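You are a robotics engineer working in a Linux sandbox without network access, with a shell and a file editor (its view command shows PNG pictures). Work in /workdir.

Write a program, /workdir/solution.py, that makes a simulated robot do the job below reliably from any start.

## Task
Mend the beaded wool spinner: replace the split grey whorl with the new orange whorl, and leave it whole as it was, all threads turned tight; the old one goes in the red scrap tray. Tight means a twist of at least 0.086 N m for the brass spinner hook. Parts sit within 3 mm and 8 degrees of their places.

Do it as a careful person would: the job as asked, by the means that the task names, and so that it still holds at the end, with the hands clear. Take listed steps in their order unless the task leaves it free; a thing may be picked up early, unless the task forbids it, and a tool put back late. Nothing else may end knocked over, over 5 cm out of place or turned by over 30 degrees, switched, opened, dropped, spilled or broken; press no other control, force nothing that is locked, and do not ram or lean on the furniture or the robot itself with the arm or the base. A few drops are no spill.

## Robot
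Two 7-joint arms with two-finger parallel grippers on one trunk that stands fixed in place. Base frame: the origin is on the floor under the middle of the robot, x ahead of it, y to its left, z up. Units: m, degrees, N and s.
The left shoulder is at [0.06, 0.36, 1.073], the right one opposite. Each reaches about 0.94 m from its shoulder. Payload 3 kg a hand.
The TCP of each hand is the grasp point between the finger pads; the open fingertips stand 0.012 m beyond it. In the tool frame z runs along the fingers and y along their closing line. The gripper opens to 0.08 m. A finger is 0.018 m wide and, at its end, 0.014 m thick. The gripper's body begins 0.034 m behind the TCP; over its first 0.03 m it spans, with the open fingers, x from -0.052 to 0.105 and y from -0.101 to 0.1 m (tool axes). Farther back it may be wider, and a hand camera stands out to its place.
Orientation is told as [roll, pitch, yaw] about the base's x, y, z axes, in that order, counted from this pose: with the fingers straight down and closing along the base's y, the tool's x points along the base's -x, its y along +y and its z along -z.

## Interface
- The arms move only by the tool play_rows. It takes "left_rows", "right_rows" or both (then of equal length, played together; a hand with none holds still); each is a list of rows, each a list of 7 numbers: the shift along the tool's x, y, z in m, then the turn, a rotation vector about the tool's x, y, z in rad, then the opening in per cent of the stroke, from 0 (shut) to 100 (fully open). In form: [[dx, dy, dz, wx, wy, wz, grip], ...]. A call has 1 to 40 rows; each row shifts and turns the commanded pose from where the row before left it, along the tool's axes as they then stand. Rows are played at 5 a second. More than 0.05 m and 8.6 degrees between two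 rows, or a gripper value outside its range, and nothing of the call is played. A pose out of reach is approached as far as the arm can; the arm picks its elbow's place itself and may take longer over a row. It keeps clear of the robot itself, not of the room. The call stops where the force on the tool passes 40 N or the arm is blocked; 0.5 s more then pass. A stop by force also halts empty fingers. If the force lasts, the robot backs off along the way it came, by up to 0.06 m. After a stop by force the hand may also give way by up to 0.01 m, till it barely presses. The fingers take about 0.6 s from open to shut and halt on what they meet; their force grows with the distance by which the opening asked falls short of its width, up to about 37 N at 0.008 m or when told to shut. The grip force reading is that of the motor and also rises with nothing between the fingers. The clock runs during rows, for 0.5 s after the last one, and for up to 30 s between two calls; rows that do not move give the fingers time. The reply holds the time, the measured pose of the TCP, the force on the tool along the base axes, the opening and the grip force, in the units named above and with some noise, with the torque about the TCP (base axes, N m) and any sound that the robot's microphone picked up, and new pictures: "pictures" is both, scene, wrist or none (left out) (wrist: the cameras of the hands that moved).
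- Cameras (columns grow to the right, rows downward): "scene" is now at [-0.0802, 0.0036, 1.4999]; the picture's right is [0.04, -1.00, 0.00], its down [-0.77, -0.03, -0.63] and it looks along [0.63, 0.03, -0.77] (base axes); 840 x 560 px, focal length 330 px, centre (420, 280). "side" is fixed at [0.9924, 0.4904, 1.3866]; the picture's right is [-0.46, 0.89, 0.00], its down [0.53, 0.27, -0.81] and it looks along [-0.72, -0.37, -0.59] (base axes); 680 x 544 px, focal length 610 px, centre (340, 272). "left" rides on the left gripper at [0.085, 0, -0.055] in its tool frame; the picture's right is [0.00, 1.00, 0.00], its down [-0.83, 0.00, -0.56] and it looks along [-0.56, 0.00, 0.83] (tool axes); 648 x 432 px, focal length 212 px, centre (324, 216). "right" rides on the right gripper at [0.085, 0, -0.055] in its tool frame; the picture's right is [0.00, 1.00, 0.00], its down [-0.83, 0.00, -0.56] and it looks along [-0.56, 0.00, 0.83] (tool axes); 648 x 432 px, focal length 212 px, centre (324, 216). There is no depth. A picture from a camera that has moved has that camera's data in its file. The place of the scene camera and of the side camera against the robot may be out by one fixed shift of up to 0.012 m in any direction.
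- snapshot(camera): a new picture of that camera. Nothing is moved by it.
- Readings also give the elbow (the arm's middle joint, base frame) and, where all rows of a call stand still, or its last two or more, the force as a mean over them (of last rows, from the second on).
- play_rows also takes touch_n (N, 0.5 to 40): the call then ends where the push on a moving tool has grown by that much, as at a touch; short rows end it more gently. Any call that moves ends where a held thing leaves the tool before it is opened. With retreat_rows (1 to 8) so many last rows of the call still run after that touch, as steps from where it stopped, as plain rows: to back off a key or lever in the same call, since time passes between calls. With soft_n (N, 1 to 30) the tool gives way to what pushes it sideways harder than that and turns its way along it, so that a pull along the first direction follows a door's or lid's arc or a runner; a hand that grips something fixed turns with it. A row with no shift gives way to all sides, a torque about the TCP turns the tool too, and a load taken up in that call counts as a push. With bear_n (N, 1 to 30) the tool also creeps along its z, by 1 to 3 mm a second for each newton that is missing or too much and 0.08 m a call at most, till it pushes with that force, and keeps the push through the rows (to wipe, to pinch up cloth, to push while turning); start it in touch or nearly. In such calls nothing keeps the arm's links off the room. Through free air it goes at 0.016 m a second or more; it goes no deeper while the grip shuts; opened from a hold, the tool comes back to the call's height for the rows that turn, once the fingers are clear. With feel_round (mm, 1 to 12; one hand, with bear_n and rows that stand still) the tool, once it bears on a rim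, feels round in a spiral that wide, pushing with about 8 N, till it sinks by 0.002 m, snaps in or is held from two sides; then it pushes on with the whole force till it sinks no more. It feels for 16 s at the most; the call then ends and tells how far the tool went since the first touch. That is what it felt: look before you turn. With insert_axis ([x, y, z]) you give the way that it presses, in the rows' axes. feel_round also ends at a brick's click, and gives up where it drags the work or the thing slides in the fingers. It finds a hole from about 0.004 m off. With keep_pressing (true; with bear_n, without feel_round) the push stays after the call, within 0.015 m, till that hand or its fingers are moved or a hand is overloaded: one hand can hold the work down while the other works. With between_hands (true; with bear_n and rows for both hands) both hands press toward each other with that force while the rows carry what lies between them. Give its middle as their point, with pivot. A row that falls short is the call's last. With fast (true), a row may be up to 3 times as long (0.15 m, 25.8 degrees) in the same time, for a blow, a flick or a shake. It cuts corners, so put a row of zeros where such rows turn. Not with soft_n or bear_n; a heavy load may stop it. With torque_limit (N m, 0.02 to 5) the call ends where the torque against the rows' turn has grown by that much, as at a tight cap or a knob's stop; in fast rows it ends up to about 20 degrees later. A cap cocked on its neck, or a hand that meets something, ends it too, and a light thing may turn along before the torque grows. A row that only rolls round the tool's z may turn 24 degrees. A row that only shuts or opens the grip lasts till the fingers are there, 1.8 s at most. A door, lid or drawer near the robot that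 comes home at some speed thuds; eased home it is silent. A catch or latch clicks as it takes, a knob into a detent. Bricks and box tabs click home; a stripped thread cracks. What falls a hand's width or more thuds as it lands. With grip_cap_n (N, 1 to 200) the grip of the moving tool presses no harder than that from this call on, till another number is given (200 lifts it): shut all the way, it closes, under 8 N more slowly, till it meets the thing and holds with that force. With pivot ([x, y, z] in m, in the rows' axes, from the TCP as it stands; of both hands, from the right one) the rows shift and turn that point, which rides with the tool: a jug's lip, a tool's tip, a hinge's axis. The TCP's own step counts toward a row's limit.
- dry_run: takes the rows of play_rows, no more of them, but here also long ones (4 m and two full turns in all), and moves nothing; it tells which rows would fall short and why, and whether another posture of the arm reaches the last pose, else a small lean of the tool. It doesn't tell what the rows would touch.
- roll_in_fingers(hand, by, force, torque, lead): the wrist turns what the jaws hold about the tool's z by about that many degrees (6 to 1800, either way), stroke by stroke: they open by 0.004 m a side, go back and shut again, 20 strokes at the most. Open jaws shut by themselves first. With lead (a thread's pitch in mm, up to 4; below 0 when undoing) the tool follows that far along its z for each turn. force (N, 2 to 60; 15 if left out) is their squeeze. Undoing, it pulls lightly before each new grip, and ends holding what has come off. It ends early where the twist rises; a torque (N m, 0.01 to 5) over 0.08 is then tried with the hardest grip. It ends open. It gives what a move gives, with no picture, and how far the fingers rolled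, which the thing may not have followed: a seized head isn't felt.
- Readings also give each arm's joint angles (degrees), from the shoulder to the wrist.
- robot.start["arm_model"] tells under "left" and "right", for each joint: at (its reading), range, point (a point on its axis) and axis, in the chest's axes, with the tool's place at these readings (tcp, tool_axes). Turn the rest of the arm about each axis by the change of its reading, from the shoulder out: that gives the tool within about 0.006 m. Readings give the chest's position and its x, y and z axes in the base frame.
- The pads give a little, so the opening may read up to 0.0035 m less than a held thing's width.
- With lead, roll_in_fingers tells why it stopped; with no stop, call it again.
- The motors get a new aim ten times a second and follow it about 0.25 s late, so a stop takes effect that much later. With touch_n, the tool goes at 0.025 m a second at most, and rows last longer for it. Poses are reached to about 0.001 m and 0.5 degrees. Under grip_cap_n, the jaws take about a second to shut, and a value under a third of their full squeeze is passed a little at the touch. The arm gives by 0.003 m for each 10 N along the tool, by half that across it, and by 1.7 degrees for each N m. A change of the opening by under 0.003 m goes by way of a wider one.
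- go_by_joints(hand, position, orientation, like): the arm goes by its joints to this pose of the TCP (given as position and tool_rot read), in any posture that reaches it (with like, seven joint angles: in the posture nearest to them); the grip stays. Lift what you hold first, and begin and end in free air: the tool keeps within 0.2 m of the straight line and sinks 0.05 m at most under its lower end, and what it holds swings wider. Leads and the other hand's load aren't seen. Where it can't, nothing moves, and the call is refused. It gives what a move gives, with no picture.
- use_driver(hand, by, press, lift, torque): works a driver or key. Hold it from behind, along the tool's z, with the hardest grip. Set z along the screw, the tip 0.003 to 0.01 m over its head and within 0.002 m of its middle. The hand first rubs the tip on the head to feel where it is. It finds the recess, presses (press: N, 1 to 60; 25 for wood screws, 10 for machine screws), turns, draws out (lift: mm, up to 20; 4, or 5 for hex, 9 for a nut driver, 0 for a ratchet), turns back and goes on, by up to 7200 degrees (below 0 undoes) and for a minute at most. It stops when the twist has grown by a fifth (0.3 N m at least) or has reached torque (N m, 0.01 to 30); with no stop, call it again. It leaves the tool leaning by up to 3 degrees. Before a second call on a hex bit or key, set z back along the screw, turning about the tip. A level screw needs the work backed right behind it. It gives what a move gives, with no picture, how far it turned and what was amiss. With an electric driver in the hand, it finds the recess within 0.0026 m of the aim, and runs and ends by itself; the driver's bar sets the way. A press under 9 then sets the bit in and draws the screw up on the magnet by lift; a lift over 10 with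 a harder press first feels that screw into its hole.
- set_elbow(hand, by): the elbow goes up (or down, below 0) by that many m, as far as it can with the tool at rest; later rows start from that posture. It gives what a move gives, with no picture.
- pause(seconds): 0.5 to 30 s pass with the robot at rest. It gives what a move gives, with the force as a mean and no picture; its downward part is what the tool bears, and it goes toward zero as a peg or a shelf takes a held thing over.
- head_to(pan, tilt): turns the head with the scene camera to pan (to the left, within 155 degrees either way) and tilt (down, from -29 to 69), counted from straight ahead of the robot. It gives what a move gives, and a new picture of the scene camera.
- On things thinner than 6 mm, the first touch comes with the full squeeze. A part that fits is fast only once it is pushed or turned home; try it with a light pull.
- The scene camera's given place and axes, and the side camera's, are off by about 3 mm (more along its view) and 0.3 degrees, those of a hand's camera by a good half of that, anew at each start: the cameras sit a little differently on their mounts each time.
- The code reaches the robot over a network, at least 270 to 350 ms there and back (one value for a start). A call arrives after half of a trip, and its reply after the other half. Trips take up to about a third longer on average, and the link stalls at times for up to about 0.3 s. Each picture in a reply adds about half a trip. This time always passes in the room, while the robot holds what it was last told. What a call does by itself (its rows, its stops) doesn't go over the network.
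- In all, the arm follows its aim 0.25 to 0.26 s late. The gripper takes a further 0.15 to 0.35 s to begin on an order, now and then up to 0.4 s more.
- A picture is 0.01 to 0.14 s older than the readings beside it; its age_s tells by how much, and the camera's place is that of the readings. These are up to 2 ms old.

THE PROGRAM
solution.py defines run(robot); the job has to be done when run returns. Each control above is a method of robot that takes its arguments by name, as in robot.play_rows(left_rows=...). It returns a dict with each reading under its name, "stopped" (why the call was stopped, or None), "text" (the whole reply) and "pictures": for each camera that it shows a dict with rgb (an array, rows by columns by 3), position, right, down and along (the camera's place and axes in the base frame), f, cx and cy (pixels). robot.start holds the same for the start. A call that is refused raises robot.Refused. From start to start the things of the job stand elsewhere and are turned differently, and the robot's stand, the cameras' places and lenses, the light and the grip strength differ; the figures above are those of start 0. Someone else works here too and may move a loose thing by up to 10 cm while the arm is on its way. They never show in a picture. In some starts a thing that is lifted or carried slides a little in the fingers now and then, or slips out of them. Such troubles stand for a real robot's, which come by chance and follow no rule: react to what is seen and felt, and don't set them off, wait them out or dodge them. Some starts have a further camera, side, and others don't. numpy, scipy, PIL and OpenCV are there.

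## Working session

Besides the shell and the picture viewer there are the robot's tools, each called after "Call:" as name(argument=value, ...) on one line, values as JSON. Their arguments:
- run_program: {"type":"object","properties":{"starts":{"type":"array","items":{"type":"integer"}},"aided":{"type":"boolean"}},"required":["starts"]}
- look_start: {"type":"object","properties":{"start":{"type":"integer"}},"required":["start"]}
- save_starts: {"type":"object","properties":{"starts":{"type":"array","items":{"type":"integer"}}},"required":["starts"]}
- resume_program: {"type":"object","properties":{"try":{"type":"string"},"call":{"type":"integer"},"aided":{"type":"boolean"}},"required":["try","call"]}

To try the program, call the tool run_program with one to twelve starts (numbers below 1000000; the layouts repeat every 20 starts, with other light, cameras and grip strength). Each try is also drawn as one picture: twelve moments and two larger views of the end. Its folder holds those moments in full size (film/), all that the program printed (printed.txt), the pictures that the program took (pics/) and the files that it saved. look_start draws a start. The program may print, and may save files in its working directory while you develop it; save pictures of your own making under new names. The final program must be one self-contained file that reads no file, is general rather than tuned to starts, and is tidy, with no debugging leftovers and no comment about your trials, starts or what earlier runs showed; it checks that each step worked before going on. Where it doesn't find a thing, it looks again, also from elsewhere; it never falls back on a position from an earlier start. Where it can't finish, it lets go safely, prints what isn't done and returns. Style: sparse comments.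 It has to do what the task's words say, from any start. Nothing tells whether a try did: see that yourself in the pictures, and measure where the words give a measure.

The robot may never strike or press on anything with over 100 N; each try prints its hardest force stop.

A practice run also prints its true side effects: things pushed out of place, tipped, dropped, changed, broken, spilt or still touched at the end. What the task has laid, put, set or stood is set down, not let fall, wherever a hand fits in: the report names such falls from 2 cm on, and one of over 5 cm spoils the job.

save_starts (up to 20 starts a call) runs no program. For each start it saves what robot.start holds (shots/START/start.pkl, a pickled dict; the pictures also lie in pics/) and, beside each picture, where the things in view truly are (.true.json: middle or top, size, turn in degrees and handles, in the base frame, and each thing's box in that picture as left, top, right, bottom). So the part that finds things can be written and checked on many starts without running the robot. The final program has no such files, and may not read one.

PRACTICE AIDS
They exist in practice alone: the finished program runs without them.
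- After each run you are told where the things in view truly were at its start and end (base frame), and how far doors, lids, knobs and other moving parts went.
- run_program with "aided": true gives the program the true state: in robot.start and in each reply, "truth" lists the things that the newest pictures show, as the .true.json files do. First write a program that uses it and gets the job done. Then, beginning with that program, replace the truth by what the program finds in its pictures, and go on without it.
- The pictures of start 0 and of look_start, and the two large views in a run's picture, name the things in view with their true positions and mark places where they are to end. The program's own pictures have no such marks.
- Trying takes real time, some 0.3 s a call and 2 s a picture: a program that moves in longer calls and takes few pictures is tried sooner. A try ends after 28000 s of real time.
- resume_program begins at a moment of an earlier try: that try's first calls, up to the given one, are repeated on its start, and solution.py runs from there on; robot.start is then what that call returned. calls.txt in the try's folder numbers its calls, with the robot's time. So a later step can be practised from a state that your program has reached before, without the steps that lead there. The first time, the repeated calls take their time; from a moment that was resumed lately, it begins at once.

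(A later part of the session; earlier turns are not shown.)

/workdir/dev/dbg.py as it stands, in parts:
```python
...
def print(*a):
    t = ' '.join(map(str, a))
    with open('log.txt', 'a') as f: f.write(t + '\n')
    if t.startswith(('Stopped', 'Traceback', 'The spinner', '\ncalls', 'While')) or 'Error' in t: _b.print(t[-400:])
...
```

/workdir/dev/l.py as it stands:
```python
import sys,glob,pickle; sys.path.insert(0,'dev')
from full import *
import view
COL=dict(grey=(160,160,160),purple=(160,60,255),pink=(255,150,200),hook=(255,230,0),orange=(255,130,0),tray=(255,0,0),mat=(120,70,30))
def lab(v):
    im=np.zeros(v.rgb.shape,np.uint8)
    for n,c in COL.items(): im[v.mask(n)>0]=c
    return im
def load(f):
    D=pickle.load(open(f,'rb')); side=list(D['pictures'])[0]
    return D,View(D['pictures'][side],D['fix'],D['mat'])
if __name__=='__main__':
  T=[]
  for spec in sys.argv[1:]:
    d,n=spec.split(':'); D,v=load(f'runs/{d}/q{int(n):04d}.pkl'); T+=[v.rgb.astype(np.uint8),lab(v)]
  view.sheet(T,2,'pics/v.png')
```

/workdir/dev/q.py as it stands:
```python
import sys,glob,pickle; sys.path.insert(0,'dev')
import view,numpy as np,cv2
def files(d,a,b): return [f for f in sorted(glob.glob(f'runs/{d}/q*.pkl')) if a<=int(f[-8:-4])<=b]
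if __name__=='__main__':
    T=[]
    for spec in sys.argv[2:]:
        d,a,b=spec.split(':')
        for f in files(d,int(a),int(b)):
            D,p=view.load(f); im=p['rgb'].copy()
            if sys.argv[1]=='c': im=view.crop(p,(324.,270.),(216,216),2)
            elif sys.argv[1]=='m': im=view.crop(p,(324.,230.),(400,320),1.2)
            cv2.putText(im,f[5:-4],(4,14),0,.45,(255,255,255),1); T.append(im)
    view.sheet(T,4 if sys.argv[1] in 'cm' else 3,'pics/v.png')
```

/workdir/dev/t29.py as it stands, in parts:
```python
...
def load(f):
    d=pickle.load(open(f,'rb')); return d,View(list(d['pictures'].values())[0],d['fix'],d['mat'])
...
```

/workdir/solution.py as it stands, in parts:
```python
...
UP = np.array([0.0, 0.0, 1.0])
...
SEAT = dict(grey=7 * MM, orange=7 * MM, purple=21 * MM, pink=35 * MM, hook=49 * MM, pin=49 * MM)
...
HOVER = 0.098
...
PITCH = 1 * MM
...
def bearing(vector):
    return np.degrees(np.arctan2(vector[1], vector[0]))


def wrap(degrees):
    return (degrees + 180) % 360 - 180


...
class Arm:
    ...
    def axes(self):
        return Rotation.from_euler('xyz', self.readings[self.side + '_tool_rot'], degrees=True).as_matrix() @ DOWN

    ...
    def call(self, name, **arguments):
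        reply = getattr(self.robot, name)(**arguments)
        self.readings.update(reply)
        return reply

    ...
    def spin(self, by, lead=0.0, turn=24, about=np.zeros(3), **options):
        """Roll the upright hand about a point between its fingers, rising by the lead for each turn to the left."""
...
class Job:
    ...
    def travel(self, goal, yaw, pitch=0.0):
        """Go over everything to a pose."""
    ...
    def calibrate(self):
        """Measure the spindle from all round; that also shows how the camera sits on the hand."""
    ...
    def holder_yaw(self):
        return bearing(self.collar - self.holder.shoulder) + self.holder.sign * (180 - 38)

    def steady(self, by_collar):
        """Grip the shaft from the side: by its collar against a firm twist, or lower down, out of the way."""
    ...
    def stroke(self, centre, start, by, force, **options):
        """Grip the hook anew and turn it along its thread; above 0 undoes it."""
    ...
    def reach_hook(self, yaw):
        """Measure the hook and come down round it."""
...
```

View /workdir/runs/038_start316/film.png

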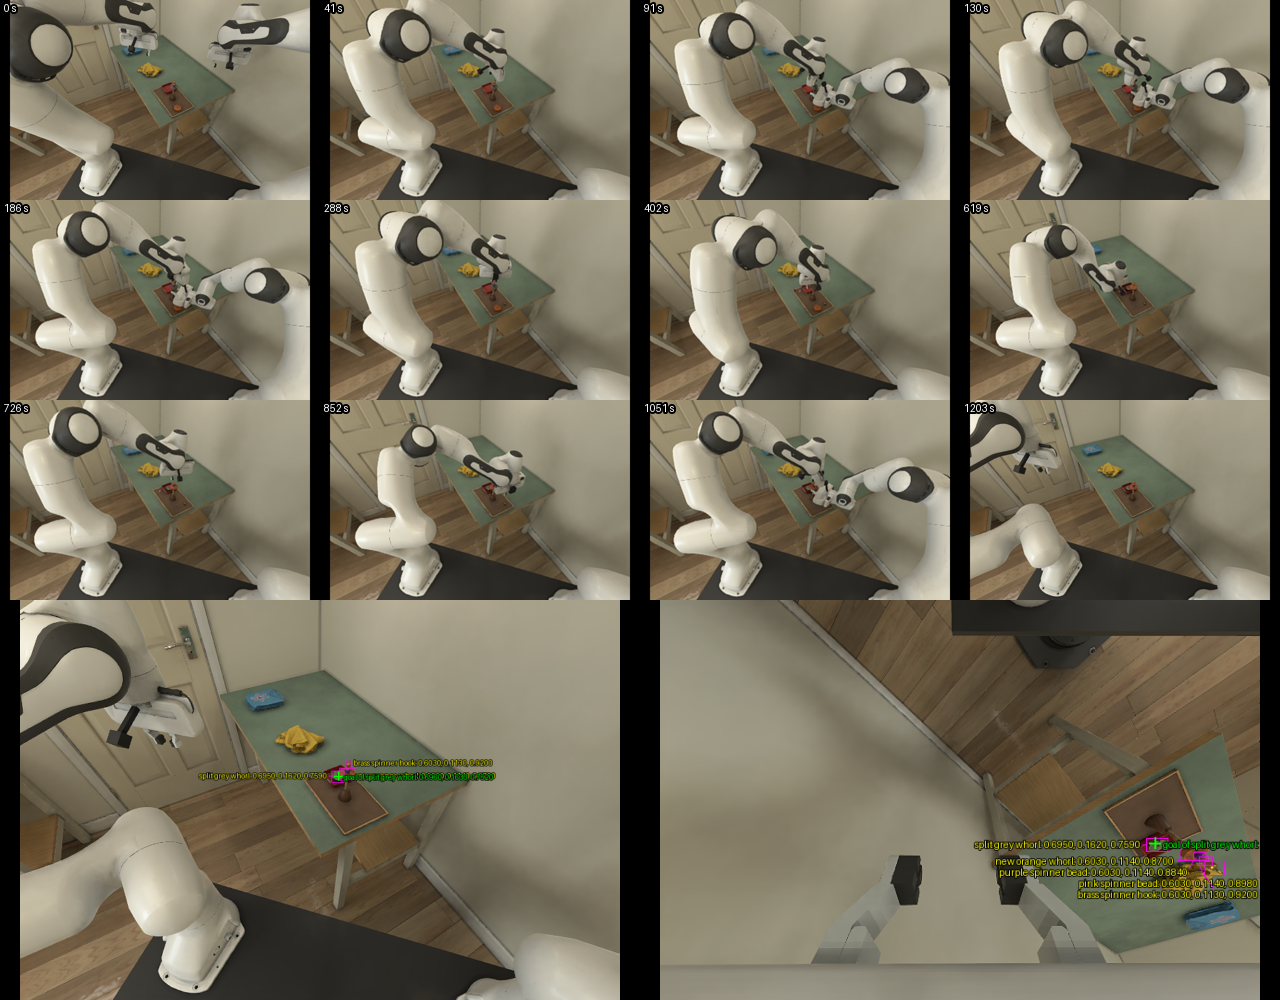

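View /workdir/runs/038_start309/film.png

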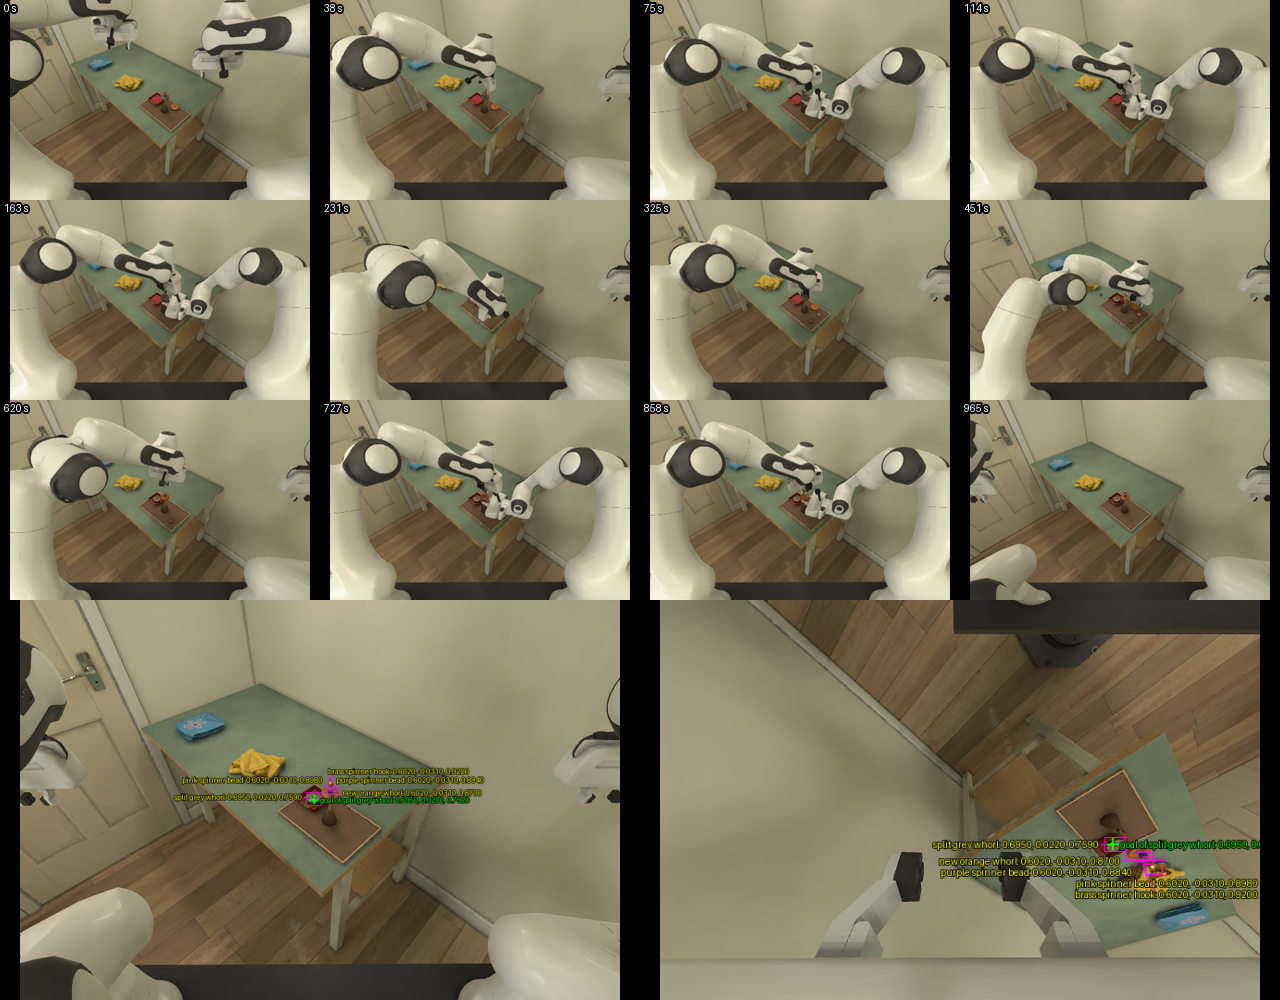

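```bash
cd /workdir && ls -t dev/*.py | head -30 | tr '\n' ' '; echo; grep -l "moment" dev/e*.py dev/s*.py dev/q.py dev/l.py; cat dev/mkres.py; for r in 034 035; do ls runs/${r}_start120; tail -25 runs/${r}_start120/log.txt | cut -c1-220; done; diff <(sed -n '/practice-only tracing/,$p' runs/035_start120/solution.py) dev/dbg.py | cut -c1-200 | head -60
```

```text
dev/final_v2.py dev/full.py dev/p1.py dev/p3.py dev/t30.py dev/t29.py dev/t28.py dev/t27.py dev/t26.py dev/t25.py dev/t24.py dev/t23.py dev/final_v1.py dev/t20.py dev/t22.py dev/inject.py dev/p2.py dev/t21.py dev/dbg.py dev/t19.py dev/t18.py dev/t17.py dev/mkres.py dev/t16.py dev/t15.py dev/t14.py dev/t13.py dev/t12.py dev/t11.py dev/t10.py 
dev/e10.py
dev/e4.py
dev/e5.py
dev/e6.py
dev/e7.py
dev/e8.py
dev/e9.py
import sys
run,call,body=sys.argv[1],int(sys.argv[2]),sys.argv[3]
blob=open(f'runs/{run}/state{call:04d}.pkl','rb').read()
open('/tmp/extra.py','w').write(open(body).read()+f'\nRESUME=({call},{blob!r},exp)\n')
import os; os.system('sh dev/mk.sh /tmp/extra.py')
calls.txt
film
film.png
log.txt
pics
printed.txt
q0532.pkl
q0534.pkl
q0537.pkl
q0544.pkl
q0546.pkl
q0548.pkl
q0551.pkl
q0554.pkl
q0557.pkl
q0560.pkl
q0563.pkl
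q0566.pkl
q0568.pkl
q0570.pkl
q0573.pkl
q0575.pkl
q0577.pkl
q0580.pkl
solution.py
  #529 steady() -> None p [0.5299 0.1114 0.8519] w 0.0186 F [-0.7, -0.6, -0.4]
  #534 sight(hook,-96.8764) -> P([0.5306 0.1113 0.9111] [0. 0.]) [hook [0.53, 0.111, 0.92] y122.0 t0] collar [0.5295 0.112 ]
  #542 stroke([0.5306 0.1113 0.9111],-96.8764,0) -> None yaw -96.9 p [0.5305 0.1117 0.9183] w 0.0173 F [-1.8, 0.3, 0.5] M [0.06, 0.13, 0.0]

calls 580 pics 18 sim 1149.8 real 364
calls.txt
film
film.png
log.txt
pics
printed.txt
q0034.pkl
q0036.pkl
q0039.pkl
q0046.pkl
q0049.pkl
q0052.pkl
q0055.pkl
q0058.pkl
q0061.pkl
q0064.pkl
q0067.pkl
q0070.pkl
q0073.pkl
q0076.pkl
q0079.pkl
q0082.pkl
q0085.pkl
q0088.pkl
q0091.pkl
q0094.pkl
q0097.pkl
q0100.pkl
q0103.pkl
solution.py
  #31 steady() -> None p [0.5322 0.1125 0.8518] w 0.0187 F [-0.5, -0.6, 0.6]
  #36 sight(hook,-126.9584) -> P([0.5327 0.1124 0.9115] [0. 0.]) [hook [0.532, 0.112, 0.92] y-135.0 t0] collar [0.5318 0.1128]
  #44 stroke([0.5327 0.1124 0.9115],-126.9584,0) -> None yaw -127.0 p [0.5324 0.1122 0.9179] w 0.0171 F [0.1, -0.5, 0.3] M [-0.01, 0.03, -0.03]

calls 104 pics 23 sim 241.2 real 340
0a1,2
> 
> 
98,125d99
< def exp(j):
<     arm, middle = j.worker, j.holder_yaw()
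<     out = []
<     def rel():
<         r = arm.call('snapshot', camera='left'); T = {t['name']: t for t in r['truth']}
<         return wrap(T['brass spinner hook']['yaw'] - T['spinner shaft']['yaw'])
<     j.travel(j.collar + HOVER * UP, middle)
<     j.steady(by_collar=True)
<     centre = j.reach_hook(middle - 30)
<     out.append(f'start rel {rel()}')
<     j.stroke(centre, middle - 30, 0, 200)
<     y0 = bearing(arm.axes[:, 1])
<     def turn(by, limit, rate, look=True):
<         s = arm.spin(by, PITCH, turn=rate, **({'torque_limit': limit} if limit else {}))
<         out.append(f"by {by} limit {limit} rate {rate}: {(s or '')[:18]} meas {wrap(bearing(arm.axes[:, 1]) - y0):.1f} Mz {arm.readings['left_moment'][2]} {arm.readings['right_moment'][2]} rel {rel(
<         return s
<     for limit in (0.07, 0.086, 0.1, 0.11, 0.12, 0.135):
<         turn(-9.9, limit, 0.5)
<         arm.call('pause', seconds=2)
<     turn(80, None, 4)
<     arm.call('pause', seconds=2)
<     for limit in (0.02, 0.03, 0.04, 0.05, 0.06, 0.07, 0.086, 0.1, 0.11, 0.12, 0.135, 0.15, 0.165):
<         for _ in range(4):
<             if turn(-19.9, limit, 0.5): break
<         arm.call('pause', seconds=2)
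<     _b.print('\n'.join(out))
< 
< RESUME=(23,b'\x80\x04\x95y\x96\x00\x00\x00\x00\x00\x00}\x94(\x8c\x06collar\x94\x8c\x16numpy._core.multiarray\x94\x8c\x0c_reconstruct\x94\x93\x94\x8c\x05numpy\x94\x8c\x07ndarray\x94\x93\x94K\x00\x85\
```

```bash
cd /workdir && python - <<'EOF'
import pickle,glob
s=pickle.load(open(sorted(glob.glob('shots/*/start.pkl'))[0],'rb'))
am={k:{'point':[list(map(float,s['arm_model'][k]['point'][0]))]} for k in ('left','right')}
src=open('dev/final_v2.py').read()
src+=f'''

def run(robot):
    robot.start = {{'arm_model': {am!r}, **robot.start}}
    j = Job(robot); arm = j.worker; j.main = arm
    j.stack = ['orange', 'purple', 'pink', 'hook']
    def truth(): return {{t['name']: t for t in arm.call('snapshot', camera='left')['truth']}}
    T = truth()
    j.collar = np.array(T['purple spinner bead']['centre']) - SEAT['purple'] * UP
    j.calibrate()
    def rel():
        T = truth()
        return wrap(T['brass spinner hook']['yaw'] - T['spinner shaft']['yaw']) if 'spinner shaft' in T else None
    middle = j.holder_yaw()
    j.travel(j.collar + HOVER * UP, middle)
    j.steady(by_collar=True)
    centre = j.reach_hook(middle + 30)
    print('hook against shaft at first', rel())
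    j.stroke(centre, middle + 30, 0, 200)
    for limit in (0.086, 0.086, 0.11, 0.135, 0.16):
        y0 = bearing(arm.axes[:, 1])
        s = arm.spin(-19.9, PITCH, turn=0.5, torque_limit=limit)
        print(f"limit {{limit}} stopped {{bool(s)}} hand turned {{wrap(bearing(arm.axes[:, 1]) - y0):.1f}} hook against shaft {{rel()}}")
        j.stroke(centre, middle + 30, 0, 200)
'''
open('solution.py','w').write(src)
EOF
python -c "import solution"; tail -1 runs/038_start306/calls.txt runs/038_start316/calls.txt 2>/dev/null || (tail -n1 runs/038_start306/calls.txt; tail -n1 runs/038_start316/calls.txt; tail -n1 runs/038_start318/calls.txt)
```

```text
558 1003.1 s play_rows
640 1203.0 s play_rows
550 1019.6 s play_rows
```

Call:
resume_program(try="038_start316", call=640, aided=true)

```text
start 316: the program ran to its end; ended at 1326 s after 73 calls; force stops 0; side effects: sp shaft is still touched; sp whorl is still touched; sp hook is still touched; picture: runs/039_start316/film.png
truly, at the start (base frame, m): new orange whorl middle [0.518, 0.058, 0.755], turned -123.0 degrees; purple spinner bead middle [0.602, 0.112, 0.884], turned -135.0 degrees; pink spinner bead middle [0.602, 0.112, 0.898], turned -135.0 degrees; brass spinner hook middle [0.602, 0.112, 0.92], turned -135.0 degrees; split grey whorl middle [0.602, 0.112, 0.87], turned -135.0 degrees; red scrap tray inside top [0.696, 0.163, 0.752], turned -135.0 degrees; spinner shaft middle [0.602, 0.112, 0.83], turned -135.0 degrees; red scrap tray middle [0.696, 0.163, 0.759], turned -135.0 degrees; brown mending board middle [0.606, 0.115, 0.766], turned -135.0 degrees
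truly, at the end (base frame, m): new orange whorl middle [0.603, 0.114, 0.87], turned -127.0 degrees; purple spinner bead middle [0.603, 0.114, 0.884], turned -172.0 degrees; pink spinner bead middle [0.603, 0.114, 0.898], turned -47.0 degrees; brass spinner hook middle [0.603, 0.114, 0.92], turned -111.0 degrees; split grey whorl middle [0.695, 0.162, 0.759], turned -159.0 degrees; red scrap tray inside top [0.696, 0.163, 0.752], turned -135.0 degrees; spinner shaft middle [0.602, 0.113, 0.83], turned -132.0 degrees; brown mending board middle [0.606, 0.116, 0.766], turned -135.0 degrees; red scrap tray middle [0.696, 0.163, 0.759], turned -135.0 degrees; yellow beaded t-shirt middle [0.883, 0.379, 0.762], its own corners (two of the hem, then the upper outer ends) [[0.811, 0.386, 0.756], [0.836, 0.407, 0.741], [0.865, 0.356, 0.741], [0.918, 0.49, 0.741]], the middle of its top edge [0.919, 0.366, 0.744], 23% lying open
hook against shaft at first 42.0
limit 0.086 stopped True hand turned -0.4 hook against shaft 42.0
limit 0.086 stopped True hand turned -0.8 hook against shaft 42.0
limit 0.11 stopped True hand turned -0.5 hook against shaft 42.0
limit 0.135 stopped True hand turned -16.3 hook against shaft 28.0
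limit 0.16 stopped True hand turned -9.9 hook against shaft 21.0
```

Call:
resume_program(try="038_start306", call=558, aided=true)

```text
start 306: the program ran to its end; ended at 1103 s after 74 calls; force stops 0; side effects: sp shaft is still touched; sp hook is still touched; picture: runs/040_start306/film.png
truly, at the start (base frame, m): new orange whorl middle [0.484, 0.012, 0.755], turned -71.0 degrees; purple spinner bead middle [0.567, 0.006, 0.884], turned -135.0 degrees; pink spinner bead middle [0.567, 0.006, 0.898], turned -135.0 degrees; brass spinner hook middle [0.567, 0.006, 0.92], turned -135.0 degrees; split grey whorl middle [0.567, 0.006, 0.87], turned -135.0 degrees; red scrap tray inside top [0.637, 0.061, 0.754], turned 94.0 degrees; spinner shaft middle [0.567, 0.006, 0.83], turned -135.0 degrees; brown mending board middle [0.571, 0.009, 0.766], turned -135.0 degrees; red scrap tray middle [0.637, 0.061, 0.761], turned 94.0 degrees
truly, at the end (base frame, m): new orange whorl middle [0.566, 0.006, 0.87], turned -74.0 degrees; purple spinner bead middle [0.565, 0.006, 0.884], turned 158.0 degrees; pink spinner bead middle [0.566, 0.007, 0.898], turned -139.0 degrees; brass spinner hook middle [0.566, 0.007, 0.92], turned 84.0 degrees; split grey whorl middle [0.635, 0.061, 0.761], turned -84.0 degrees; red scrap tray inside top [0.636, 0.06, 0.754], turned 94.0 degrees; spinner shaft middle [0.566, 0.006, 0.83], turned -137.0 degrees; brown mending board middle [0.57, 0.008, 0.766], turned -135.0 degrees; red scrap tray middle [0.636, 0.06, 0.761], turned 94.0 degrees; yellow beaded t-shirt middle [0.848, 0.273, 0.762], its own corners (two of the hem, then the upper outer ends) [[0.776, 0.28, 0.756], [0.801, 0.301,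 0.741], [0.83, 0.25, 0.741], [0.883, 0.384, 0.741]], the middle of its top edge [0.884, 0.259, 0.744], 23% lying open
hook against shaft at first -132.0
limit 0.086 stopped True hand turned -0.4 hook against shaft -133.0
limit 0.086 stopped True hand turned -0.3 hook against shaft -133.0
limit 0.11 stopped True hand turned -0.5 hook against shaft -133.0
limit 0.135 stopped True hand turned -2.8 hook against shaft -136.0
limit 0.16 stopped True hand turned -4.3 hook against shaft -139.0
```

```bash
cd /workdir && cp dev/final_v2.py solution.py && md5sum solution.py runs/038_start304/solution.py runs/038_start319/solution.py && python -c "import solution; print(solution.run)" && grep -nE '^\s*#' solution.py && grep -nE '^(import|from) ' solution.py && cat runs/038_*/printed.txt | sort | uniq -c
```

```text
4556d34fc4e2598b39205f693d00a291  solution.py
4556d34fc4e2598b39205f693d00a291  runs/038_start304/solution.py
4556d34fc4e2598b39205f693d00a291  runs/038_start319/solution.py
<function run at 0x7f9f1df4ccc0>
40:# Heights over the collar that the whorl rests on.
50:# The twist at which turning stops, with a margin over the 0.086 N m that counts as tight.
54:# How far beyond the TCP a part's middle is gripped; the fingertips then end just over its foot.
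56:# A part that sits more askew than this in the fingers is set down and taken anew.
66:# Direction (degrees) and distance from white in the plane of log(R/G), log(B/G), then brightness against the mat.
381:    # Middle and half width in x, the same in |y|, and the front face in z.
526:    # Moving
625:    # Looking
754:        # The shaft can lean a little in its foot; anything more is a shift of the board, if the foot bears that out.
791:    # Handling
797:            # Caught by its flat ends, a bead counts as lying.
1058:    # Steadying the shaft and turning the hook
1213:    # The job
2:from collections import namedtuple
3:from functools import partial
4:from itertools import combinations, product
6:import cv2
7:import numpy as np
8:from scipy.optimize import least_squares
9:from scipy.spatial.transform import Rotation
      1 Could not put on the new orange whorl: it is no longer where it was seen. Trying again.
      1 Could not put on the pink bead: it is no longer where it was seen. Trying again.
      1 Could not put on the purple bead: there is no room for the hand. Trying again.
      2 Could not take off the purple bead: it is no longer in the fingers. Trying again.
     12 The spinner is mended.
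```

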